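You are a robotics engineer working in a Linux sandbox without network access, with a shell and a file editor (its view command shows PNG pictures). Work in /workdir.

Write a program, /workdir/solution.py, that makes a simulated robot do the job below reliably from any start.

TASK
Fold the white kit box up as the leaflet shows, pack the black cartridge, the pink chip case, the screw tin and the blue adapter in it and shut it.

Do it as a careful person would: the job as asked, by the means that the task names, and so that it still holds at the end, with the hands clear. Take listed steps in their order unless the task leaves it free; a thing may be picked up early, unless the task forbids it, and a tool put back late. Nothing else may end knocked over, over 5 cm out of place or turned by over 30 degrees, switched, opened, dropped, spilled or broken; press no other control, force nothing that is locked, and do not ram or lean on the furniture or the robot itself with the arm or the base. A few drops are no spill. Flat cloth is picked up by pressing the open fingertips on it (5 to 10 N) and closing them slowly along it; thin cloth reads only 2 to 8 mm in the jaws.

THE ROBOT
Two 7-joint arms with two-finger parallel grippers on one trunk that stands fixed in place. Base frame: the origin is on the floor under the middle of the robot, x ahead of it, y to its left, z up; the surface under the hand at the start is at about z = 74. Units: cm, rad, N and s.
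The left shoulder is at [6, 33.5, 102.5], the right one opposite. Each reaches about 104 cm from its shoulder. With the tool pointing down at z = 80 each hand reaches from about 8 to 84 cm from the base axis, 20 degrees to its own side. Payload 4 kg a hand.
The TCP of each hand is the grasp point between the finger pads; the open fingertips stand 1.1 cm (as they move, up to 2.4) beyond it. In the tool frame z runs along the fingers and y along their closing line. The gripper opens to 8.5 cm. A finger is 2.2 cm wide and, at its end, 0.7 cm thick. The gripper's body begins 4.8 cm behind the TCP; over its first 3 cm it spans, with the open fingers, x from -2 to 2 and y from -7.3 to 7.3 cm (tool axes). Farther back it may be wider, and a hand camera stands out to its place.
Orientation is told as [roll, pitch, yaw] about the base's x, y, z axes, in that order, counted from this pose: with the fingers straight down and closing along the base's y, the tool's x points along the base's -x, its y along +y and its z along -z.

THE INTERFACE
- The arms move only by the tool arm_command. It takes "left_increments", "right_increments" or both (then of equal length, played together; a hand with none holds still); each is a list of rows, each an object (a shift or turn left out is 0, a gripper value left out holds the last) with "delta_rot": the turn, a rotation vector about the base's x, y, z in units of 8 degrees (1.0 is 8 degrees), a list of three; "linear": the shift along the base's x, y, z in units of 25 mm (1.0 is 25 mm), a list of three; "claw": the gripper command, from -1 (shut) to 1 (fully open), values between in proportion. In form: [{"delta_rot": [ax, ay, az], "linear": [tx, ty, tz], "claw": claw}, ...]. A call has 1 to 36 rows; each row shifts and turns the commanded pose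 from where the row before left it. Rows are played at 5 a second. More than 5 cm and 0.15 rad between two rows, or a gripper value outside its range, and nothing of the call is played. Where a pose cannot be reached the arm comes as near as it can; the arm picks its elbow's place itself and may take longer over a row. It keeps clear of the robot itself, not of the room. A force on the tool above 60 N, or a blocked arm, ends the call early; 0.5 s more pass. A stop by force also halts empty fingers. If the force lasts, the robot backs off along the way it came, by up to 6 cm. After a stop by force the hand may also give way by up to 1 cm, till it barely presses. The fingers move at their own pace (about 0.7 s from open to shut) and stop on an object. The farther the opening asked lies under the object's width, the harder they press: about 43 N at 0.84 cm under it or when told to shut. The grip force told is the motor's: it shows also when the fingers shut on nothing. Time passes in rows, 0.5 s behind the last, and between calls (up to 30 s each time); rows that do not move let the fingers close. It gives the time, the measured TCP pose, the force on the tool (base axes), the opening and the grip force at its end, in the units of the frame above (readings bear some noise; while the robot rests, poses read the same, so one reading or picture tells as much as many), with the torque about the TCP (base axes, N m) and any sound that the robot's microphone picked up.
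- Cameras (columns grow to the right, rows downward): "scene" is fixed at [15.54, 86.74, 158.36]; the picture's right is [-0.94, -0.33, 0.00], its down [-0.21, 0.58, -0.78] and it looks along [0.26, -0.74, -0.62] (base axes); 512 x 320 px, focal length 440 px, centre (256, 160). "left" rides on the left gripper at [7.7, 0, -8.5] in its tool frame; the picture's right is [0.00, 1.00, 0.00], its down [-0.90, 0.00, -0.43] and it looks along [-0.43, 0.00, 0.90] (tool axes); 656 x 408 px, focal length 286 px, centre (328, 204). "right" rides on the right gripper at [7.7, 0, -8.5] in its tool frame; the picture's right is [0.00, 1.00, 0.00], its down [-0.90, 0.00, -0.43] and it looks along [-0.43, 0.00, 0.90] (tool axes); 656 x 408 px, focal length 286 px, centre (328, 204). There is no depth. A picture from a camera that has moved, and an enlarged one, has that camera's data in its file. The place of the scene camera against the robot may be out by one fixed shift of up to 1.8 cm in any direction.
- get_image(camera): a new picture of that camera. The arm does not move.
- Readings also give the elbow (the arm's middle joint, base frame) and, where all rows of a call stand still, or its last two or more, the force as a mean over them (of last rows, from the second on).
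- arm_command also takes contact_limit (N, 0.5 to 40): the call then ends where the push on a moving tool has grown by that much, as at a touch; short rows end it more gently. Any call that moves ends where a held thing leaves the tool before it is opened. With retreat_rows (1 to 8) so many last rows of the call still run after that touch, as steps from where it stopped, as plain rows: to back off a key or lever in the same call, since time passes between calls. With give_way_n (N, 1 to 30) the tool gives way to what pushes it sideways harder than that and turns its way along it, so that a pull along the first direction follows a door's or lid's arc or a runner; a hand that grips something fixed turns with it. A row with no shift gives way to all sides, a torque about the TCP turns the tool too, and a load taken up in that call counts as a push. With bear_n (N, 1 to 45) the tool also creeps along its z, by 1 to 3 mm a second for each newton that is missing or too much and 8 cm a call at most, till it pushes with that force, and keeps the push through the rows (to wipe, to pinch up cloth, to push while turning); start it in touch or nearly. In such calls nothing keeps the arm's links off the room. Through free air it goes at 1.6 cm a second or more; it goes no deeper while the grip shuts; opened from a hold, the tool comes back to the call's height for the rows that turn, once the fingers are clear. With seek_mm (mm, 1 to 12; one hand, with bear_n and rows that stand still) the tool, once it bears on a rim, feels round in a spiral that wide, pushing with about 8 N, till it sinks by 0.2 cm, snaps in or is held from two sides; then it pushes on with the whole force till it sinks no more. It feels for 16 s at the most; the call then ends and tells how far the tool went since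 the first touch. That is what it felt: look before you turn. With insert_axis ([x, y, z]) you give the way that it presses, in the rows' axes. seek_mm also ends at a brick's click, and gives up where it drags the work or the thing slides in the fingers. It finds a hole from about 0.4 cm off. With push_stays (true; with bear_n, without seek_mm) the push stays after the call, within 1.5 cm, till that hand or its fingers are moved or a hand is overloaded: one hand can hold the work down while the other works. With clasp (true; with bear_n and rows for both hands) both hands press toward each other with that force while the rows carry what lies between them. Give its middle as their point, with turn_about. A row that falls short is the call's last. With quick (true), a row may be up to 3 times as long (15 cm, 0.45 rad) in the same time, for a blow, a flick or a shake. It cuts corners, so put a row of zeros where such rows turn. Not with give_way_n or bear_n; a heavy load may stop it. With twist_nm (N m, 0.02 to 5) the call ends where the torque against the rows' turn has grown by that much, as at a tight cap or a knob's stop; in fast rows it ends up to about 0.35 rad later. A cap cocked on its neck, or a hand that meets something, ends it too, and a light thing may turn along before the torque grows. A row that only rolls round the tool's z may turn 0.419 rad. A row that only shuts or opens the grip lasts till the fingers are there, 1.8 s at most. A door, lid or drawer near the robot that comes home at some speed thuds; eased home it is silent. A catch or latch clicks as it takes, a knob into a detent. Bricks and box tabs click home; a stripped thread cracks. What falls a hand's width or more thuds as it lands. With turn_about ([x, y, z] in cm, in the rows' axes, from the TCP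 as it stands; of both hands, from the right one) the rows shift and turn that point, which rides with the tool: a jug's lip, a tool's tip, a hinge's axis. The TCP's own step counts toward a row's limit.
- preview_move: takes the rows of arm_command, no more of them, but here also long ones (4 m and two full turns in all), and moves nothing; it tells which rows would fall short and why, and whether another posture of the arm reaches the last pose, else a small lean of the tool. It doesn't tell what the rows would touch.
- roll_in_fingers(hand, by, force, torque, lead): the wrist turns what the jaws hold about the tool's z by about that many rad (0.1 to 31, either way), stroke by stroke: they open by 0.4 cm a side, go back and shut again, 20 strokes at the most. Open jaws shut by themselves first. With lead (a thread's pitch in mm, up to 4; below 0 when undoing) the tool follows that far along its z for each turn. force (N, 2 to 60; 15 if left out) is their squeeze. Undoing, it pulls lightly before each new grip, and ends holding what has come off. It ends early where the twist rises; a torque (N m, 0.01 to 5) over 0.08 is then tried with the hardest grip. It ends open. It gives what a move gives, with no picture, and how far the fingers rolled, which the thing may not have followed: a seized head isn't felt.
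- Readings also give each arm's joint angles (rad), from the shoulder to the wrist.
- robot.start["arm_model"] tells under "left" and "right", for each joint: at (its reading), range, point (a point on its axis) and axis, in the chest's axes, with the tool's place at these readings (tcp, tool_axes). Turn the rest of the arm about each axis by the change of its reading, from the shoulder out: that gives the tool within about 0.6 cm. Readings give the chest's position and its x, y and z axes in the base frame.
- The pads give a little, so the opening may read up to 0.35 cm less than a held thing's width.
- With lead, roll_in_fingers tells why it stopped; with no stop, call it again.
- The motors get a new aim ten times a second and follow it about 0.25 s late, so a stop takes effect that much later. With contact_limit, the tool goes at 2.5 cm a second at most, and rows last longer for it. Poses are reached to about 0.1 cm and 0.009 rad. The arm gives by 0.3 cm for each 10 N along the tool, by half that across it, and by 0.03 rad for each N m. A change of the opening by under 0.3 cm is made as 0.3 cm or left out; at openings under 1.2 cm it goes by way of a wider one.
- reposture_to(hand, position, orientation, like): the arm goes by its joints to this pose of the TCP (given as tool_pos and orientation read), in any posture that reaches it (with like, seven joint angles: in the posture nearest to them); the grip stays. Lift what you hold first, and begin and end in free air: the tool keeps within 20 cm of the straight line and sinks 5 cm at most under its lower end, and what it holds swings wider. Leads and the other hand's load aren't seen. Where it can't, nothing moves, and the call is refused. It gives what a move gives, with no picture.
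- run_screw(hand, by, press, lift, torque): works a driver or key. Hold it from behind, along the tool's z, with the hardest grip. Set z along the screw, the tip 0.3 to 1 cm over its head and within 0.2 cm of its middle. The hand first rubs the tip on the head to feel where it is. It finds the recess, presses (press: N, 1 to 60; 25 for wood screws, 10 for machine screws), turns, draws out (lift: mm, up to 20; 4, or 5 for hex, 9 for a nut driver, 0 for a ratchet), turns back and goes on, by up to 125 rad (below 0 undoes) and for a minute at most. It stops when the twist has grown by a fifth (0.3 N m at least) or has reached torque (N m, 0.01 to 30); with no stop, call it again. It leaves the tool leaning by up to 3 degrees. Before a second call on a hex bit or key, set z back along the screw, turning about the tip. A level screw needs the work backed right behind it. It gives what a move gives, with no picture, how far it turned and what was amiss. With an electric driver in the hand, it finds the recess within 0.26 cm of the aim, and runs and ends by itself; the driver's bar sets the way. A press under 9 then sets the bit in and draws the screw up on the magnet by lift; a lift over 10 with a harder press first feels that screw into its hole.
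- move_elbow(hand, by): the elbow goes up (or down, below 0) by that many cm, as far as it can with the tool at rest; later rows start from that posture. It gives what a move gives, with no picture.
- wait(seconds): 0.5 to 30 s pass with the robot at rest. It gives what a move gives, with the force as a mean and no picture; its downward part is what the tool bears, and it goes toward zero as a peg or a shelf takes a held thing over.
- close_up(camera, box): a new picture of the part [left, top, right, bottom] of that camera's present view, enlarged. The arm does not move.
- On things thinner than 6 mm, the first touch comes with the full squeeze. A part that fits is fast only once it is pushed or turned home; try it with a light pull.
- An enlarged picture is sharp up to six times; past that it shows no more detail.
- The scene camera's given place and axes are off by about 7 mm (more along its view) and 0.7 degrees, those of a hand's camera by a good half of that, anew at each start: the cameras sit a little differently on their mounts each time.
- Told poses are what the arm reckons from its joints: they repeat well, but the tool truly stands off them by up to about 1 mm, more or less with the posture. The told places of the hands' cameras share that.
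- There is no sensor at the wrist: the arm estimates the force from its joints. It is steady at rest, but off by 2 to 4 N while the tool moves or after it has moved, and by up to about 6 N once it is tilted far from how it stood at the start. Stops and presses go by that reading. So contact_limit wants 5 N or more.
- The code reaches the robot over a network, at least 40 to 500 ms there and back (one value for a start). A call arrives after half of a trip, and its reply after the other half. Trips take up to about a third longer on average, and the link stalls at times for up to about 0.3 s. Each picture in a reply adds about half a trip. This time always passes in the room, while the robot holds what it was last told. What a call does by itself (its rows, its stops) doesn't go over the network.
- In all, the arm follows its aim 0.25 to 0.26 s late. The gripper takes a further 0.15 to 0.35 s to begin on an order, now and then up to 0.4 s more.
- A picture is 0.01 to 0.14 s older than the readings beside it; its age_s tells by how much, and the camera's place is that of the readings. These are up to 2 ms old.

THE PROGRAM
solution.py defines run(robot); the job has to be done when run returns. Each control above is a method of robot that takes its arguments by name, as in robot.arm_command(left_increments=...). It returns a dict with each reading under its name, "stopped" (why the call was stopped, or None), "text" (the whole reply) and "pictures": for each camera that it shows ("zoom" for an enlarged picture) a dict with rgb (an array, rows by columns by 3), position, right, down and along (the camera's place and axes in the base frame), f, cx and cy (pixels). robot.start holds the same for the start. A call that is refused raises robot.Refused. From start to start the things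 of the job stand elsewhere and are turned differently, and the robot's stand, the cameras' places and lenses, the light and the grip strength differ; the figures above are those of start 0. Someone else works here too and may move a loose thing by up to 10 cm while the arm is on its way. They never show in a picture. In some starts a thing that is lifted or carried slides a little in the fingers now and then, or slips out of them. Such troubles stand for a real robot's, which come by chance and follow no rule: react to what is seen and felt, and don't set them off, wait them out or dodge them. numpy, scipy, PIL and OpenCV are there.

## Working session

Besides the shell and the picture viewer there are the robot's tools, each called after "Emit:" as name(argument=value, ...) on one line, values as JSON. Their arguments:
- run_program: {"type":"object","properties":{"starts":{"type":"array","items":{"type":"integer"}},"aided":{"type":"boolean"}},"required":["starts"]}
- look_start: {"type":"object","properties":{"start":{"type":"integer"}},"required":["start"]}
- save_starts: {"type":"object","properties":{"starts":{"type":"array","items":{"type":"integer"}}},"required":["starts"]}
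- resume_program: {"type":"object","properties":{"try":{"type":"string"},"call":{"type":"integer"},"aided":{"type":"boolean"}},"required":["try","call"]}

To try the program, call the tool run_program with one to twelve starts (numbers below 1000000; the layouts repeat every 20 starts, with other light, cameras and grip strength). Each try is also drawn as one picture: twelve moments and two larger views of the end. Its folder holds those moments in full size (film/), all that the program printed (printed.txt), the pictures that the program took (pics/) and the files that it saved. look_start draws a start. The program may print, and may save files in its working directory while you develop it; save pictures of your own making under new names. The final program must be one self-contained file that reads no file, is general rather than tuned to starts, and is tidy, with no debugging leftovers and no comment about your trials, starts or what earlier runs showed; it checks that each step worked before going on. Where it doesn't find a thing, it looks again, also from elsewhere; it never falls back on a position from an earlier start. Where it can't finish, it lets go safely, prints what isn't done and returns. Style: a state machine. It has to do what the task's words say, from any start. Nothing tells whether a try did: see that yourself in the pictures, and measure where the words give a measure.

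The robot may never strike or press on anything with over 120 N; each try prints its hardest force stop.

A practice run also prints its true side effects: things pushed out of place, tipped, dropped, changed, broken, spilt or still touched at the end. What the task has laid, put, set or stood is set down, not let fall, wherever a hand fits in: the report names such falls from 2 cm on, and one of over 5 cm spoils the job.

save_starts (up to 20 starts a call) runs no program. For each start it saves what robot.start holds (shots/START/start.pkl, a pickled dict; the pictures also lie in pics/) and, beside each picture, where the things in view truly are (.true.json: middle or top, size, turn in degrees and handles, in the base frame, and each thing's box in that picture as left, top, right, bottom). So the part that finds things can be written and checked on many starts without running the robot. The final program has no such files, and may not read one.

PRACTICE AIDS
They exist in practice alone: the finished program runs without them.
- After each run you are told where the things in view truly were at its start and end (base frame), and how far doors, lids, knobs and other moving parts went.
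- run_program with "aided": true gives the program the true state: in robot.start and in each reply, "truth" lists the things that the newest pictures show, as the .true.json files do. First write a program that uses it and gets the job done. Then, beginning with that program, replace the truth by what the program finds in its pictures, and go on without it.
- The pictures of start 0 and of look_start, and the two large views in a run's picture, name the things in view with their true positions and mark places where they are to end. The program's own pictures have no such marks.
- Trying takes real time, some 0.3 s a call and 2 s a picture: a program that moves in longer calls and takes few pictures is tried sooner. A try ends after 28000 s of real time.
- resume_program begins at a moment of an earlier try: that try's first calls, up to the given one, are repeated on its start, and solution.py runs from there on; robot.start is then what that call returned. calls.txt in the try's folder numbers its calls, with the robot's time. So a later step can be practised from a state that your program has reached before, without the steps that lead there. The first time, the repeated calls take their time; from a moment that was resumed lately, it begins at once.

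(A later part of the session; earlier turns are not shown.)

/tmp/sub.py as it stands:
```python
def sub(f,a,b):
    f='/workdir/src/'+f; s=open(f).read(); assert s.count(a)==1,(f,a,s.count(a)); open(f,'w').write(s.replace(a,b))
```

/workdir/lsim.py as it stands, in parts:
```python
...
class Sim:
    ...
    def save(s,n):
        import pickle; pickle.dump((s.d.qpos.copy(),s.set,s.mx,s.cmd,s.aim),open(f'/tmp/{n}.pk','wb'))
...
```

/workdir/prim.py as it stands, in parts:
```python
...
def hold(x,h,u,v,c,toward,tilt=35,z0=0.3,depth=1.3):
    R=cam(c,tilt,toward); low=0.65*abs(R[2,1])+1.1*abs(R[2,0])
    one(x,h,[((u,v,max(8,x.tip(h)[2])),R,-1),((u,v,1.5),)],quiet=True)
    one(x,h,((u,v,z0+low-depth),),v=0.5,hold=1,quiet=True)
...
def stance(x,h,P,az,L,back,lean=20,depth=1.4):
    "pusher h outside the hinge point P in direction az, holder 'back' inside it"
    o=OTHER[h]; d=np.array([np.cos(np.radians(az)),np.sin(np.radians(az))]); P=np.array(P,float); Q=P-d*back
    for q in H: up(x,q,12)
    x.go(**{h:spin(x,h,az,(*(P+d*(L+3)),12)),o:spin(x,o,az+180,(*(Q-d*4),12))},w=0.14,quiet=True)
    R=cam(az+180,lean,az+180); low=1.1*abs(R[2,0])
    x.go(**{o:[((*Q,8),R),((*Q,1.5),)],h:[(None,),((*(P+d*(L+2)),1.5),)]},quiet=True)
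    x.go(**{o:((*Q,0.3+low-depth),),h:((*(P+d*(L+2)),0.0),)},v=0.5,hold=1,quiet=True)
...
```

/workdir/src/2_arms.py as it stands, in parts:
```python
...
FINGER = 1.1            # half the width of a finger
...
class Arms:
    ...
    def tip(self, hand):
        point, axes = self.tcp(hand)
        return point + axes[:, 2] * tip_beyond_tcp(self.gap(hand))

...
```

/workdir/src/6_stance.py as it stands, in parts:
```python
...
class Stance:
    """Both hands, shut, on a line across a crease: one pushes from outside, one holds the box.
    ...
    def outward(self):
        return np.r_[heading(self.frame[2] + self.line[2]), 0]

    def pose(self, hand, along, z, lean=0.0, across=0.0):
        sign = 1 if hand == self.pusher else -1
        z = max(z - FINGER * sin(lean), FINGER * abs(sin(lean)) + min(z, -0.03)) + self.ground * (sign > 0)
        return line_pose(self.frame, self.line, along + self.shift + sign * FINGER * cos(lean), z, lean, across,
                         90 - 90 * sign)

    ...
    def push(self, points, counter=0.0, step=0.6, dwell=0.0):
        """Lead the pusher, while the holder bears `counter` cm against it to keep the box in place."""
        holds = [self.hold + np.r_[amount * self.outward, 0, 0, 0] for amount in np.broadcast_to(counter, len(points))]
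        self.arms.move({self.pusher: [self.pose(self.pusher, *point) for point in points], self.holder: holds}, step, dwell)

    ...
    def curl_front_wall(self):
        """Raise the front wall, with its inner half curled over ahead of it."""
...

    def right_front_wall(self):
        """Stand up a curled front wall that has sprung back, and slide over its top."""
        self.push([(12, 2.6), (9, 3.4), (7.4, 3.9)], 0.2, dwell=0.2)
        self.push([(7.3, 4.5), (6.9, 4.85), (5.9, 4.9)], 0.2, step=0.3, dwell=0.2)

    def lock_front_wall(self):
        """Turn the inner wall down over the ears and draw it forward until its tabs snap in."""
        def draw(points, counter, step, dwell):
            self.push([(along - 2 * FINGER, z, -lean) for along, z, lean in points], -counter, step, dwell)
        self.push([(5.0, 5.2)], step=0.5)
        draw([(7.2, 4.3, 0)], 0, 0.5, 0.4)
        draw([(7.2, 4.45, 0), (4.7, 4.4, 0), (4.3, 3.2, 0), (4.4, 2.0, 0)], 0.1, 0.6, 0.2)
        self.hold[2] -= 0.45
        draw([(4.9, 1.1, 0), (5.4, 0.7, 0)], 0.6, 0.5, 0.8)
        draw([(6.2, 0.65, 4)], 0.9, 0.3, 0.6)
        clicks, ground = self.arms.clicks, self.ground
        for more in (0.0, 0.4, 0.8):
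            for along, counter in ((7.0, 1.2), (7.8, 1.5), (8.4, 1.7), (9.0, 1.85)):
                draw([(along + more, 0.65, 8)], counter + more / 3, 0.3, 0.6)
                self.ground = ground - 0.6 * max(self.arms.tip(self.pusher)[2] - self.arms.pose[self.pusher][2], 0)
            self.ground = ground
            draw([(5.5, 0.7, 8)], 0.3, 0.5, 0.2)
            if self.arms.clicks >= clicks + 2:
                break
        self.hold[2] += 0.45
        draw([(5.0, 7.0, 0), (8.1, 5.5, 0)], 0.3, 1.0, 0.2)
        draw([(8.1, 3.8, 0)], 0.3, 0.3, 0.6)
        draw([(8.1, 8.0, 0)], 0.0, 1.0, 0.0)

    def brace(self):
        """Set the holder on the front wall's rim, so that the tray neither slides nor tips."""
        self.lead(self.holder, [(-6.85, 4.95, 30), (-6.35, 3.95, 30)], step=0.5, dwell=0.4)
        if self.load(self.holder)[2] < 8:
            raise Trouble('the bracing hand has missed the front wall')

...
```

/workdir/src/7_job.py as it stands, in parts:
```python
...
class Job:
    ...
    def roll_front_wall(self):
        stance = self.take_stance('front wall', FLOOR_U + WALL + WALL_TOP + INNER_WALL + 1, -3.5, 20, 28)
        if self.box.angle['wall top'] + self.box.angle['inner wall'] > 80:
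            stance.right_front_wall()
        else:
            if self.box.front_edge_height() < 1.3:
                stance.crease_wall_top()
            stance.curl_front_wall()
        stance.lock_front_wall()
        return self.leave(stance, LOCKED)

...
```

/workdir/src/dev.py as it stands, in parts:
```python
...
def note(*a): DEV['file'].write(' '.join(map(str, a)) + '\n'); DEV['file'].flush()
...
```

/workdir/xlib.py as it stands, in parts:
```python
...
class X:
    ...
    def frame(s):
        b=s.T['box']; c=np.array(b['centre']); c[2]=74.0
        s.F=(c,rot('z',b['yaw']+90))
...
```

Emit:
resume_program(try="090_start1039", call=100, aided=true)

```text
start 1039: the program ran to its end; ended at 279 s after 39 calls; force stops 0; side effects: kit box is still touched; kit box inner is still touched; picture: runs/091_start1039/film.png
truly, at the start (base frame, cm): white kit box middle [39.9, -13.1, 74.1], turned -98.0 degrees; black cartridge middle [59.0, 5.6, 74.9], turned -141.0 degrees; white kit box inside top [40.1, -13.1, 74.3], turned -98.0 degrees; pink chip case middle [50.0, 11.2, 75.0], turned 54.0 degrees; screw tin middle [32.8, -34.4, 75.0], turned 178.0 degrees; blue adapter middle [50.9, -36.3, 74.8], turned -17.0 degrees; white kit box left side middle [41.5, -2.4, 74.1], turned to 0.0 degrees (shut 90.0, open 0.0); white kit box left back ear middle [50.9, -3.8, 74.1], turned to 0.0 degrees (shut 90.0, open 0.0); white kit box left front ear middle [31.8, -1.0, 74.1], turned to -0.0 degrees (shut 90.0, open 0.0); white kit box right back ear middle [47.8, -25.1, 74.1], turned to 0.0 degrees (shut 90.0, open 0.0); white kit box right side middle [38.4, -23.8, 74.1], turned to 0.0 degrees (shut 90.0, open 0.0); white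 kit box left lid wing middle [60.1, -6.1, 74.1], turned to 0.0 degrees (shut 90.0, open 0.0); joystick cover middle [44.5, -53.0, 76.3], turned -88.0 degrees; fire button middle [32.5, -49.5, 75.4], turned -90.0 degrees; white kit box right lid wing middle [57.2, -25.5, 74.1], turned to 0.0 degrees (shut 90.0, open 0.0); white kit box back wall middle [49.4, -14.4, 74.1], turned to -0.0 degrees (shut 90.0, open 0.0)
truly, at the end (base frame, cm): white kit box middle [43.3, -15.0, 74.1], turned -86.0 degrees; white kit box inside top [43.5, -14.9, 74.3], turned -86.0 degrees; pink chip case middle [50.0, 11.2, 75.0], turned 54.0 degrees; screw tin middle [32.8, -34.4, 75.0], turned 178.0 degrees; blue adapter middle [50.9, -36.3, 74.8], turned -17.0 degrees; white kit box inner wall middle [38.2, -15.4, 76.9], turned to 33.3 degrees (shut 90.0, open 0.0); white kit box wall top middle [36.4, -15.5, 78.4], turned to 98.6 degrees (shut 90.0, open 0.0); white kit box front wall middle [36.0, -15.5, 76.3], turned to 90.7 degrees (shut 90.0, open 0.0); white kit box back wall middle [52.9, -14.2, 74.1], turned to 0.3 degrees (shut 90.0, open 0.0); white kit box right back ear middle [51.2, -20.6, 76.2], turned to 81.0 degrees (shut 90.0, open 0.0); white kit box left back ear middle [50.3, -8.2, 76.3], turned to 80.4 degrees (shut 90.0, open 0.0); white kit box right side middle [44.0, -23.6, 76.3], turned to 90.6 degrees (shut 90.0, open 0.0); white kit box left side middle [42.7, -6.4, 76.3], turned to 90.6 degrees (shut 90.0, open 0.0); white kit box lid middle [61.9, -13.5, 74.2], turned to -0.2 degrees (shut 90.0, open 0.0); white kit box right lid wing middle [62.9, -23.3, 74.2], turned to 0.0 degrees (shut 90.0, open 0.0); white kit box left lid wing middle [61.4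, -3.7, 74.2], turned to 0.0 degrees (shut 90.0, open 0.0)
truly, parts that move: white kit box left side turns from 90 (shut) to 0 (open) degrees: 0 at the start, 0 to 145.9 on the way, 90.6 at the end; white kit box left back ear turns from 90 (shut) to 0 (open) degrees: 0 at the start, -27.1 to 145.1 on the way, 80.4 at the end; white kit box left front ear turns from 90 (shut) to 0 (open) degrees: -0 at the start, -27.1 to 145 on the way, 92.2 at the end; white kit box right back ear turns from 90 (shut) to 0 (open) degrees: 0 at the start, -25.3 to 146.3 on the way, 81 at the end; white kit box right side turns from 90 (shut) to 0 (open) degrees: 0 at the start, 0 to 145.2 on the way, 90.6 at the end; white kit box left lid wing turns from 90 (shut) to 0 (open) degrees: 0 at the start, 0 to 0 on the way, 0 at the end; white kit box right lid wing turns from 90 (shut) to 0 (open) degrees: 0 at the start, 0 to 0 on the way, 0 at the end; white kit box back wall turns from 90 (shut) to 0 (open) degrees: -0 at the start, -0.2 to 0.3 on the way, 0.3 at the end
calls 39 clock 279.1
```

```bash
cd /workdir; cut -c1-200 runs/091_start1039/log.txt; ls runs/091_start1039/pics | tail -3; python3 -c "
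from PIL import Image;import glob,numpy as np
f=sorted(glob.glob('runs/091_start1039/pics/*.png'))[-2:]
Image.fromarray(np.hstack([np.array(Image.open(x).convert('RGB')) for x in f])).save('/tmp/a.png')"
```

```text
== survey None #0 t=220
== roll the front wall None #0 t=220
#1 L[-5.1 21.9 12.14|-1 -1 -0|j7 100] R[2.7 -22.8 12.27|-2 -1 0|j7 -32]  SL=79 SR=78 fl=80 fr=81 bl=80 br=81 box(43.2 -15.0 0.1 y4) black(59.0 5.6 0.9 y-51) pink(50.0 11.2 1.0 y144) screw(32.8 -34.4 1
#2 L[-18.8 -0.1 11.99|-0 -1 -2|j7 87] R[4.6 0.0 12.07|-1 -1 0|j7 -55] 
   ~look #4 0.5s q0.82 box(43.1 -15.1 4.0) SL=81/79 SR=79/78 fl=81/80 fr=83/81 bl=82/80 br=82/81 screw(32.9 -34.6 0) blue(50.9 -36.3 74) sight sc,bl,
#5 L[-18.6 -0.0 4.98|-0 -0 -1] R[4.6 0.0 5.43|-1 0 -1] 
#6 L[-18.7 -0.1 0.97|-0 -0 -0] R[4.5 0.0 1.46|-3 -1 -1] 
#7 L[-18.7 -0.1 -0.03|-1 0 7] R[4.6 0.0 0.50|-9 -5 23] 
   ~look #9 0.3s q0.56 box(43.2 -15.0 3.9) sight 
#10 L[-18.5 -0.2 -0.01|-3 -1 2] R[4.5 0.0 0.49|-10 -5 28] 
#11 L[-17.5 -0.2 -0.00|-5 -1 0] R[4.5 0.0 0.48|-2 -3 25] 
#12 L[-17.5 -0.2 0.01|-18 4 7] R[4.5 0.0 0.47|5 -3 23] 
#13 L[-16.6 -0.2 3.63|-9 1 1] R[4.6 0.0 0.48|1 -2 25]  F=12 T=13 I=12
#14 L[-16.5 -0.2 3.71|-11 2 1] 
#15 L[-16.5 -0.2 3.73|-12 1 3]  I=13
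#16 L[-16.3 -0.2 3.73|-11 2 3]  F=7 T=23
#17 L[-16.0 -0.2 3.78|-9 0 4]  F=3 T=32
#18 L[-18.7 -0.2 0.01|-2 0 1] R[4.6 -0.0 0.46|-7 -3 27]  F=0 T=11 I=0
#19 L[-17.4 -0.2 -0.02|-9 2 2] R[4.6 -0.0 0.46|0 -3 24] 
#20 L[-15.8 -0.3 2.61|-7 0 3] R[4.6 -0.0 0.46|0 -3 24]  F=2 T=38 I=13
#21 L[-13.0 -0.3 3.89|-3 -1 0] R[4.6 0.0 0.46|-2 -2 25]  F=13 T=63
#22 L[-10.6 -0.2 5.57|-5 1 2] R[4.6 -0.0 0.46|-3 -2 26]  F=40 T=66 I=10
#23 L[-6.5 -0.2 5.70|-3 -2 5] R[4.6 0.0 0.46|-7 -4 27]  fl=95 fr=96 F=82 I=9
#24 L[-6.0 -0.2 5.52|-2 -0 5] R[4.6 0.0 0.46|-7 -4 27]  fl=102 fr=103 F=87
press
#25 L[-5.8 -0.2 5.33|0 1 7] R[4.6 0.0 0.46|-7 -4 27]  SL=82 SR=82 fl=104 fr=105 T=69
#26 L[-5.8 -0.2 5.06|0 -0 7] R[4.6 0.0 0.46|-7 -4 27]  SL=84 SR=84 T=74
#27 L[-5.8 -0.2 4.72|0 -1 8] R[4.6 0.0 0.46|-7 -4 27]  SL=87 SR=87 fl=102 fr=103 T=81 I=11
draw back
#30 L[-6.0 -0.2 4.69|-1 -0 7] R[4.6 0.0 0.46|-7 -4 27]  fl=98 fr=99 F=84 T=86
#31 L[-6.2 -0.2 4.65|0 0 7] R[4.6 0.0 0.46|-7 -4 26]  fl=95 fr=96 F=81 T=89
#32 L[-6.4 -0.2 4.61|1 0 6] R[4.6 0.0 0.46|-7 -4 27]  SL=88 SR=88 fl=92 fr=93 F=79 T=91
#33 L[-6.5 -0.2 4.61|1 -0 5] R[4.6 0.0 0.46|-7 -4 27]  fl=90 fr=91 F=77 T=92
#34 L[-6.6 -0.2 4.59|2 -0 6] R[4.6 0.0 0.46|-7 -4 27]  fl=88 fr=89 F=75 T=94
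go on
#35 L[-6.1 -0.2 4.60|-2 -1 3] R[4.6 0.0 0.47|-9 -4 27]  fl=92 fr=93 F=83 T=91 I=6
#36 L[-5.0 -0.2 4.62|-4 -2 4] R[4.7 0.0 0.47|-9 -4 27]  fl=98 fr=98 F=91 T=84
#37 L[-3.7 -0.3 4.58|-3 -0 3] R[4.7 0.0 0.47|-8 -4 27] 
#38 L[-3.1 -0.3 3.57|-1 -3 6] R[4.7 0.0 0.48|-8 -3 27]  SL=91 SR=91 fl=93 fr=94 T=98 I=13
#39 L[-3.0 -0.3 2.33|2 -1 5] R[4.7 0.0 0.48|-8 -4 27]  I=33
157_left.png
159_right.json
159_right.png
```

View /tmp/a.png

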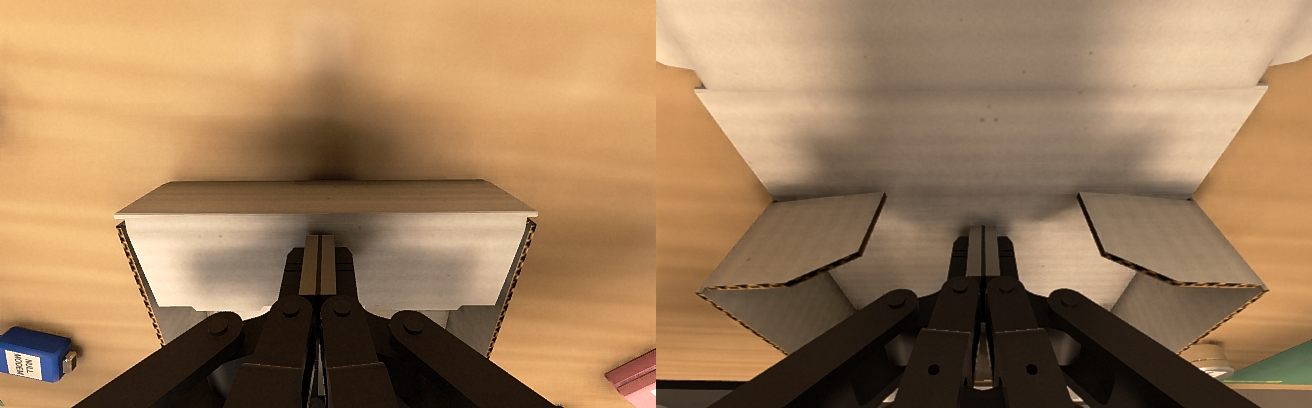

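```bash
cd /workdir; python3 - <<'E'
exec(open('/tmp/sub.py').read())
sub('6_stance.py','''        self.push([(5.0, 5.2)], step=0.5)
        draw([(7.2, 4.3, 0)], 0, 0.5, 0.4)
''','''        for along in (7.55, 8.0, 8.45):     # a wall that leans inward binds on the sides, and its top will not turn down
            draw([(along, 4.3, 0)], 0, 0.5, 0.4)
            if self.rise() < 4.9:
                break
''')
E
cat > /tmp/m1.py <<'E'
STOP = lambda job, name: DEV.setdefault('seen', []).append(name) or DEV['seen'].count('roll the front wall') > 1 or name not in ('survey', 'decide', 'roll the front wall')
_lock = Stance.lock_front_wall
def _lock2(self):
    self.frame[:2] -= 0.85 * self.outward[:2]
    self.push([(5.39, 5.4)], step=0.5, dwell=0.2)
    self.frame[:2] += 0.0 * self.outward[:2]
    rise = self.rise; n = [0]
    def r():
        z = rise(); note('rise %.2f' % z)
        if z < 4.9 and not n[0]: self.frame[:2] += 0.85 * self.outward[:2]; n[0] = 1
        return z
    self.rise = r
    _lock(self)
Stance.lock_front_wall = _lock2
E
python3 v/resm.py /tmp/m1.py 'roll the front wall' 090_start1039
```

```text
090_start1039 100
```

Emit:
resume_program(try="090_start1039", call=100, aided=true)

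```text
start 1039: the program ran to its end; ended at 292 s after 40 calls; force stops 0; side effects: none; picture: runs/092_start1039/film.png
truly, at the start (base frame, cm): white kit box middle [39.9, -13.1, 74.1], turned -98.0 degrees; black cartridge middle [59.0, 5.6, 74.9], turned -141.0 degrees; white kit box inside top [40.1, -13.1, 74.3], turned -98.0 degrees; pink chip case middle [50.0, 11.2, 75.0], turned 54.0 degrees; screw tin middle [32.8, -34.4, 75.0], turned 178.0 degrees; blue adapter middle [50.9, -36.3, 74.8], turned -17.0 degrees; white kit box left side middle [41.5, -2.4, 74.1], turned to 0.0 degrees (shut 90.0, open 0.0); white kit box left back ear middle [50.9, -3.8, 74.1], turned to 0.0 degrees (shut 90.0, open 0.0); white kit box left front ear middle [31.8, -1.0, 74.1], turned to -0.0 degrees (shut 90.0, open 0.0); white kit box right back ear middle [47.8, -25.1, 74.1], turned to 0.0 degrees (shut 90.0, open 0.0); white kit box right side middle [38.4, -23.8, 74.1], turned to 0.0 degrees (shut 90.0, open 0.0); white kit box left lid wing middle [60.1, -6.1, 74.1], turned to 0.0 degrees (shut 90.0, open 0.0); joystick cover middle [44.5, -53.0, 76.3], turned -88.0 degrees; fire button middle [32.5, -49.5, 75.4], turned -90.0 degrees; white kit box right lid wing middle [57.2, -25.5, 74.1], turned to 0.0 degrees (shut 90.0, open 0.0); white kit box back wall middle [49.4, -14.4, 74.1], turned to -0.0 degrees (shut 90.0, open 0.0)
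truly, at the end (base frame, cm): white kit box middle [42.6, -15.1, 74.1], turned -86.0 degrees; black cartridge middle [59.0, 5.6, 74.9], turned -141.0 degrees; white kit box inside top [42.7, -15.1, 74.3], turned -86.0 degrees; pink chip case middle [50.0, 11.2, 75.0], turned 54.0 degrees; screw tin middle [32.8, -34.4, 75.0], turned 178.0 degrees; blue adapter middle [50.9, -36.3, 74.8], turned -17.0 degrees; white kit box right back ear middle [50.5, -20.8, 76.3], turned to 80.9 degrees (shut 90.0, open 0.0); white kit box left back ear middle [49.6, -8.3, 76.3], turned to 80.3 degrees (shut 90.0, open 0.0); white kit box wall top middle [35.5, -15.7, 78.5], turned to 85.7 degrees (shut 90.0, open 0.0); white kit box back wall middle [52.1, -14.4, 74.2], turned to 0.2 degrees (shut 90.0, open 0.0); white kit box right side middle [43.2, -23.7, 76.3], turned to 90.2 degrees (shut 90.0, open 0.0); white kit box left side middle [41.9, -6.5, 76.3], turned to 90.3 degrees (shut 90.0, open 0.0); white kit box front wall middle [35.1, -15.7, 76.3], turned to 89.3 degrees (shut 90.0, open 0.0); white kit box inner wall middle [35.9, -15.6, 76.4], turned to 93.3 degrees (shut 90.0, open 0.0); white kit box lid middle [61.1, -13.7, 74.2], turned to -0.2 degrees (shut 90.0, open 0.0); white kit box right lid wing middle [62.1, -23.5, 74.2], turned to 0.0 degrees (shut 90.0, open 0.0)
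truly, parts that move: white kit box left side turns from 90 (shut) to 0 (open) degrees: 0 at the start, 0 to 90.6 on the way, 90.3 at the end; white kit box left back ear turns from 90 (shut) to 0 (open) degrees: 0 at the start, 0 to 80.4 on the way, 80.3 at the end; white kit box left front ear turns from 90 (shut) to 0 (open) degrees: -0 at the start, -0 to 110.4 on the way, 89.5 at the end; white kit box right back ear turns from 90 (shut) to 0 (open) degrees: 0 at the start, 0 to 81 on the way, 80.9 at the end; white kit box right side turns from 90 (shut) to 0 (open) degrees: 0 at the start, 0 to 90.6 on the way, 90.2 at the end; white kit box left lid wing turns from 90 (shut) to 0 (open) degrees: 0 at the start, 0 to 0 on the way, 0 at the end; white kit box right lid wing turns from 90 (shut) to 0 (open) degrees: 0 at the start, 0 to 0 on the way, 0 at the end; white kit box back wall turns from 90 (shut) to 0 (open) degrees: -0 at the start, -0 to 0.5 on the way, 0.2 at the end
calls 40 clock 292.1
```

```bash
cd /workdir; cut -c1-170 runs/092_start1039/log.txt | tail -n +22
```

```text
#22 L[-6.7 0.1 5.70|-2 1 5] R[4.4 0.1 0.46|-8 -4 27]  fl=96 fr=96 F=82
#23 L[-5.8 0.1 5.52|-3 -0 4] R[4.4 0.1 0.46|-7 -4 27]  SR=80 fl=107 fr=108 F=92 T=62 I=8
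#24 L[-5.6 0.1 5.01|-2 2 11] R[4.4 0.1 0.46|-7 -4 27]  SL=84 SR=84 fl=110 fr=111 T=68 I=13
rise 5.04
#25 L[-5.9 0.1 4.73|-0 2 7] R[4.4 0.1 0.46|-8 -4 27]  SL=87 SR=87 fl=103 fr=104 F=88 T=80 I=11
rise 4.76
#26 L[-3.2 -0.1 2.35|0 -2 5] R[4.4 0.1 0.47|-9 -4 28]  SL=91 SR=91 fl=93 fr=93 F=91 T=98 I=33
#27 L[-3.9 0.0 1.03|4 -1 4] R[4.5 0.1 0.46|-17 -5 38]  fl=90 fr=90 I=56
#28 L[-4.2 0.0 1.00|11 -3 1] R[4.6 0.1 0.47|-20 -5 38]  F=88 T=97 I=61
#29 L[-4.3 0.1 1.11|20 -5 1] R[4.9 0.2 0.49|-20 -4 38] 
#30 L[-4.4 0.2 1.11|26 -6 3] R[5.3 0.2 0.47|-20 -2 37]  T=93 I=67
#31 L[-4.9 0.2 1.23|25 -0 8] R[5.4 0.2 0.48|-19 -2 37]  T=80 I=87
#32 L[-5.7 0.2 1.06|23 -3 7] R[5.6 0.3 0.48|-19 -2 37]  T=76 I=104
#33 L[-4.6 0.1 0.82|-2 -1 -0] R[5.5 0.3 0.43|4 1 30]  T=80 I=99   ! ['heard: click, click']
#34 L[-7.2 0.2 5.45|-1 -2 0] R[5.5 0.3 0.44|5 2 22] 
#35 L[-7.0 0.2 4.58|-3 3 13] R[5.4 0.2 0.47|5 2 22]  F=91 T=85 I=94
#36 L[-7.2 0.1 8.00|-1 -1 -1] R[5.4 0.3 0.45|8 1 21] 
#37 L[-7.1 0.2 11.99|-2 -1 -1|j7 100] R[4.3 -0.0 12.08|-3 -0 -2|j7 -43]  box(42.6 -15.1 0.1 y4)
#38 L[-19.0 0.3 14.99|-1 -1 -1|w8.48 0N|j7 87] R[4.3 -0.1 15.00|-1 1 -0|w8.52 0N|j7 -53] 
   ~look #40 9.0s q0.84 box(42.8 -15.2 4.3) SL=90/90 SR=90/90 fl=90/90 fr=90/90 F=89/89 T=88/86 I=91/93 sight sc,bl,
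== slide the box [ 36.8  -9.2 -30.7] #40 t=292
```

```bash
cd /workdir; python3 - <<'E'
exec(open('/tmp/sub.py').read())
s=open('src/6_stance.py').read(); i=s.index('    def right_front_wall'); j=s.index('    def brace')
s=s[:i]+'''    def draw(self, points, counter, step, dwell):
        """Lead the pusher by the lower edge of its outer face, and let it lean inward."""
        self.push([(along - 2 * FINGER, z, -lean) for along, z, lean in points], -counter, step, dwell)

    def turn_inner_wall_down(self):
        """Press the inner wall level onto the ears, then slide in along it and turn it down behind them."""
        for along in (7.55, 8.0, 8.45):     # a wall that leans inward binds on the sides, and its top does not turn
            self.draw([(along, 4.3, 0)], 0, 0.5, 0.4)
            if self.rise() < 4.9:
                break
        self.draw([(7.2, 4.45, 0), (4.7, 4.4, 0), (4.3, 3.2, 0), (4.4, 2.0, 0)], 0.1, 0.6, 0.2)

    def right_front_wall(self):
        """Stand up a curled front wall that has sprung back, flatten its top and follow its inner half down."""
        self.push([(12, 2.6), (9, 3.5, 10), (7.9, 4.0, 22)], 0.2, dwell=0.2)
        self.push([(7.6, 4.7, 22), (7.3, 5.3, 22), (6.4, 5.45, 22)], 0.2, step=0.3, dwell=0.2)
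        self.push([(6.0, 4.7, 12), (5.9, 4.2, 0)], 0.1, step=0.3, dwell=0.8)
        self.draw([(7.0, 4.3, 0), (6.0, 4.0, 0), (5.2, 3.3, 0), (4.7, 2.0, 0)], 0.1, 0.4, 0.2)

    def lock_front_wall(self):
        """Draw the inner wall forward until its tabs snap in, and press its top home."""
        self.hold[2] -= 0.45
        self.draw([(4.9, 1.1, 0), (5.4, 0.7, 0)], 0.6, 0.5, 0.8)
        self.draw([(6.2, 0.65, 4)], 0.9, 0.3, 0.6)
        clicks, ground = self.arms.clicks, self.ground
        for more in (0.0, 0.4, 0.8):
            for along, counter in ((7.0, 1.2), (7.8, 1.5), (8.4, 1.7), (9.0, 1.85)):
                self.draw([(along + more, 0.65, 8)], counter + more / 3, 0.3, 0.6)
                self.ground = ground - 0.6 * max(self.arms.tip(self.pusher)[2] - self.arms.pose[self.pusher][2], 0)
            self.ground = ground
            self.draw([(5.5, 0.7, 8)], 0.3, 0.5, 0.2)
            if self.arms.clicks >= clicks + 2:
                break
        self.hold[2] += 0.45
        self.draw([(5.0, 7.0, 0), (8.1, 5.5, 0)], 0.3, 1.0, 0.2)
        self.draw([(8.1, 3.8, 0)], 0.3, 0.3, 0.6)
        self.draw([(8.1, 8.0, 0)], 0.0, 1.0, 0.0)

'''+s[j:]
open('src/6_stance.py','w').write(s)
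sub('7_job.py','''            stance.curl_front_wall()
''','''            stance.curl_front_wall()
            stance.turn_inner_wall_down()
''')
E
cat > /tmp/m1.py <<'E'
STOP = lambda job, name: DEV.setdefault('seen', []).append(name) or DEV['seen'].count('roll the front wall') > 1 or name not in ('survey', 'decide', 'roll the front wall')
_push = Stance.push; _right = Stance.right_front_wall
def _fine(self, points, counter=0.0, step=0.6, dwell=0.0):
    for p in points: note('  ->', np.round(p, 2)); _push(self, [p], counter, step, dwell)
def _right2(self):
    Stance.push = _fine; _right(self); Stance.push = _push
Stance.right_front_wall = _right2
E
python3 v/resm.py /tmp/m1.py 'roll the front wall' 090_start1039:148
```

```text
090_start1039 148
```

Emit:
resume_program(try="090_start1039", call=148, aided=true)

```text
start 1039: the program ran to its end; ended at 389 s after 44 calls; force stops 0; side effects: none; picture: runs/093_start1039/film.png
truly, at the start (base frame, cm): white kit box middle [39.9, -13.1, 74.1], turned -98.0 degrees; black cartridge middle [59.0, 5.6, 74.9], turned -141.0 degrees; white kit box inside top [40.1, -13.1, 74.3], turned -98.0 degrees; pink chip case middle [50.0, 11.2, 75.0], turned 54.0 degrees; screw tin middle [32.8, -34.4, 75.0], turned 178.0 degrees; blue adapter middle [50.9, -36.3, 74.8], turned -17.0 degrees; white kit box left side middle [41.5, -2.4, 74.1], turned to 0.0 degrees (shut 90.0, open 0.0); white kit box left back ear middle [50.9, -3.8, 74.1], turned to 0.0 degrees (shut 90.0, open 0.0); white kit box left front ear middle [31.8, -1.0, 74.1], turned to -0.0 degrees (shut 90.0, open 0.0); white kit box right back ear middle [47.8, -25.1, 74.1], turned to 0.0 degrees (shut 90.0, open 0.0);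 white kit box right side middle [38.4, -23.8, 74.1], turned to 0.0 degrees (shut 90.0, open 0.0); white kit box left lid wing middle [60.1, -6.1, 74.1], turned to 0.0 degrees (shut 90.0, open 0.0); joystick cover middle [44.5, -53.0, 76.3], turned -88.0 degrees; fire button middle [32.5, -49.5, 75.4], turned -90.0 degrees; white kit box right lid wing middle [57.2, -25.5, 74.1], turned to 0.0 degrees (shut 90.0, open 0.0); white kit box back wall middle [49.4, -14.4, 74.1], turned to -0.0 degrees (shut 90.0, open 0.0)
truly, at the end (base frame, cm): white kit box middle [40.9, -14.6, 74.1], turned -90.0 degrees; black cartridge middle [59.0, 5.6, 74.9], turned -141.0 degrees; white kit box inside top [41.0, -14.6, 74.3], turned -90.0 degrees; pink chip case middle [50.0, 11.2, 75.0], turned 54.0 degrees; screw tin middle [32.8, -34.4, 75.0], turned 178.0 degrees; blue adapter middle [50.9, -36.3, 74.8], turned -17.0 degrees; white kit box inner wall middle [32.2, -14.7, 78.9], turned to 72.0 degrees (shut 90.0, open 0.0); white kit box wall top middle [30.4, -14.7, 77.6], turned to 34.7 degrees (shut 90.0, open 0.0); white kit box right back ear middle [48.3, -21.1, 76.6], turned to 80.7 degrees (shut 90.0, open 0.0); white kit box left back ear middle [48.3, -8.1, 76.5], turned to 80.1 degrees (shut 90.0, open 0.0); white kit box back wall middle [50.4, -14.6, 74.2], turned to 1.3 degrees (shut 90.0, open 0.0); white kit box front wall middle [31.9, -14.7, 75.7], turned to 45.3 degrees (shut 90.0, open 0.0); white kit box right front ear middle [33.4, -20.9, 76.6], turned to 81.1 degrees (shut 90.0, open 0.0); white kit box right side middle [40.9, -23.5, 76.3], turned to 83.1 degrees (shut 90.0, open 0.0); white kit box left side middle [40.8, -5.7, 76.3], turned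 to 83.7 degrees (shut 90.0, open 0.0); white kit box left front ear middle [33.3, -8.4, 76.6], turned to 80.4 degrees (shut 90.0, open 0.0)
truly, parts that move: white kit box left side turns from 90 (shut) to 0 (open) degrees: 0 at the start, 0 to 90.4 on the way, 83.7 at the end; white kit box left back ear turns from 90 (shut) to 0 (open) degrees: 0 at the start, 0 to 80.4 on the way, 80.1 at the end; white kit box left front ear turns from 90 (shut) to 0 (open) degrees: -0 at the start, -0 to 107.2 on the way, 80.4 at the end; white kit box right back ear turns from 90 (shut) to 0 (open) degrees: 0 at the start, 0 to 81 on the way, 80.7 at the end; white kit box right side turns from 90 (shut) to 0 (open) degrees: 0 at the start, 0 to 90.4 on the way, 83.1 at the end; white kit box left lid wing turns from 90 (shut) to 0 (open) degrees: 0 at the start, 0 to 0 on the way, 0 at the end; white kit box right lid wing turns from 90 (shut) to 0 (open) degrees: 0 at the start, 0 to 0 on the way, 0 at the end; white kit box back wall turns from 90 (shut) to 0 (open) degrees: -0 at the start, -0 to 2.9 on the way, 1.3 at the end
calls 44 clock 388.6
```

```bash
cd /workdir; cut -c1-170 runs/093_start1039/log.txt | tail -n +8
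```

```text
   ~look #8 0.3s q0.51 box(42.0 -14.9 2.7) sight 
  -> [12.   2.6]
#9 L[-13.1 -0.1 2.58|-1 -1 0] R[4.6 -0.0 0.49|-6 -3 27] 
  -> [ 9.   3.5 10. ]
#10 L[-10.2 -0.2 3.31|-2 -2 -0] R[4.6 -0.0 0.49|-6 -3 27]  SL=81 SR=81 fl=84 fr=84 F=67
  -> [ 7.9  4.  22. ]
#11 L[-9.1 -0.1 3.56|-1 -0 0] R[4.6 -0.0 0.49|-6 -3 27]  fl=88 fr=88 F=82
  -> [ 7.6  4.7 22. ]
#12 L[-8.7 -0.2 4.29|-2 -0 0] R[4.6 -0.0 0.48|-6 -3 27]  F=86
  -> [ 7.3  5.3 22. ]
#13 L[-8.4 -0.2 4.96|-1 -2 2] R[4.6 -0.0 0.48|-6 -2 27]  F=76
  -> [ 6.4   5.45 22.  ]
#14 L[-7.6 -0.2 5.12|-2 -0 2] R[4.6 -0.0 0.48|-6 -2 27]  F=84
  -> [ 6.   4.7 12. ]
#15 L[-7.1 -0.2 5.05|-0 3 10] R[4.6 -0.0 0.48|-6 -3 27]  fl=92 fr=92 F=89 T=37 I=68
  -> [5.9 4.2 0. ]
#16 L[-6.9 -0.2 5.04|-2 3 14] R[4.6 -0.0 0.48|-6 -3 27]  fl=95 fr=95 F=91 T=39
  -> [4.8 4.3 0. ]
#17 L[-6.3 -0.4 5.02|-7 0 12] R[4.6 -0.0 0.49|-9 -2 28]  T=41 I=65
  -> [3.8 4.  0. ]
#18 L[-4.8 -0.3 4.40|-1 -2 6] R[4.6 0.0 0.49|-9 -2 28]  SL=83 SR=83 fl=90 fr=90 F=88 I=82
  -> [3.  3.3 0. ]
#19 L[-4.0 -0.3 3.56|-1 -1 4] R[4.6 0.0 0.49|-9 -2 28]  I=88
  -> [2.5 2.  0. ]
#20 L[-3.4 -0.3 2.35|2 -1 4] R[4.6 0.0 0.49|-9 -2 28]  I=98
#21 L[-3.8 -0.0 0.75|4 -0 -1] R[4.7 0.0 0.50|-19 -5 38]  SL=86 SR=86 T=46 I=107
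#22 L[-4.5 0.1 0.42|6 -1 -5] R[4.8 0.1 0.48|-21 -4 40]  T=51 I=113
#23 L[-5.4 0.1 0.63|6 -1 -3] R[5.1 0.1 0.49|-20 -3 37]  SL=88 SR=88 F=91 T=58 I=121 B=2
#24 L[-5.4 0.1 0.65|15 -2 -5] R[5.4 0.2 0.49|-20 -2 37] 
#25 L[-5.4 0.1 0.78|22 -3 -5] R[5.6 0.2 0.50|-20 -2 37] 
#26 L[-5.4 0.2 0.86|28 -2 -5] R[5.8 0.2 0.47|-21 -2 38] 
#27 L[-4.4 -0.2 0.90|1 -1 0] R[5.7 0.2 0.46|3 2 30]  F=89 T=55 I=108
#28 L[-5.5 0.0 0.76|11 -2 -0] R[5.7 0.2 0.47|-13 -1 36]  F=91 T=58 I=121
#29 L[-5.5 0.0 0.82|19 -3 -1] R[5.7 0.2 0.49|-18 -1 37] 
#30 L[-5.6 0.2 0.95|26 -2 -1] R[5.9 0.3 0.49|-20 -1 37] 
#31 L[-5.7 0.2 0.88|31 -1 -0] R[5.9 0.3 0.47|-21 -0 37] 
#32 L[-4.5 -0.1 0.84|1 -2 -0] R[5.9 0.3 0.45|4 4 30]  F=88 T=53 I=106
#33 L[-5.8 -0.0 0.90|12 -3 -1] R[5.9 0.3 0.49|-15 -0 36]  F=91 T=58 I=121 box(41.8 -14.5 0.4 y1 t2)
#34 L[-5.8 -0.0 0.89|21 -3 -1] R[5.9 0.3 0.49|-19 -0 37] 
#35 L[-5.9 0.1 0.95|25 -2 -1] R[6.0 0.3 0.46|-21 -0 37] 
#36 L[-6.0 0.2 0.82|31 -3 0] R[5.9 0.3 0.46|-24 -0 38] 
#37 L[-4.5 -0.1 0.80|1 -1 -0] R[5.8 0.3 0.43|4 3 30]  F=88 T=52 I=104 box(41.6 -14.3 0.1 y0)
#38 L[-7.1 -0.2 5.45|-0 -1 1] R[5.7 0.3 0.44|3 3 23]  SL=84 SR=83 fl=80 fr=81 F=44 T=36 I=79
#39 L[-6.8 -0.3 4.60|2 1 14] R[5.7 0.3 0.44|3 2 24]  SL=90 SR=90 fl=87 fr=87 T=37 I=88
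#40 L[-7.1 -0.1 8.00|-1 -0 -0] R[5.6 0.2 0.44|6 2 22]  SL=84 SR=83 fl=80 fr=81 T=35 I=72
#41 L[-7.1 -0.1 11.94|-0 -0 -2|j7 100] R[4.6 -0.1 11.97|-2 0 -1|j7 -45]  box(40.9 -14.6 0.1 y0)
#42 L[-18.6 -0.1 14.90|-0 -1 -1|w8.52 0N|j7 88] R[4.7 -0.1 14.98|0 -2 -2|w8.52 0N|j7 -55] 
   ~look #44 10.3s q0.81 box(40.8 -14.8 0.5) SL=84/84 fr=82/81 F=47/45 sight sc,bl,
== roll the front wall None #44 t=389
```

```bash
cd /workdir && ls && wc -l src/*.py && cat build
```

```text
__pycache__
build
e.py
e_tuck.py
keep
lsim.py
maps.py
mk
mont.py
pics
prim.py
rect.py
runs
shots
solution.py
src
start0
v
xlib.py
    70 src/1_base.py
   273 src/2_arms.py
   141 src/3_box.py
   643 src/4_eyes.py
   283 src/5_plan.py
   365 src/6_stance.py
   362 src/7_job.py
    98 src/dev.py
    32 src/stub.py
  2267 total
#!/bin/bash
# ./build final | stub | dev  [extra file]
cd /workdir
case $1 in
 final) cat src/[1-7]_*.py > solution.py;;
 stub) (cat src/[1-35-7]_*.py; echo "VERBOSE=${V:-0}; STOP=None"; cat src/stub.py src/dev.py $2) > solution.py;;
 dev) (cat src/[1-7]_*.py; echo "VERBOSE=${V:-0}; STOP=None"; cat src/dev.py $2) > solution.py;;
esac
python3 -m py_compile solution.py && python3 -c "import solution"
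```

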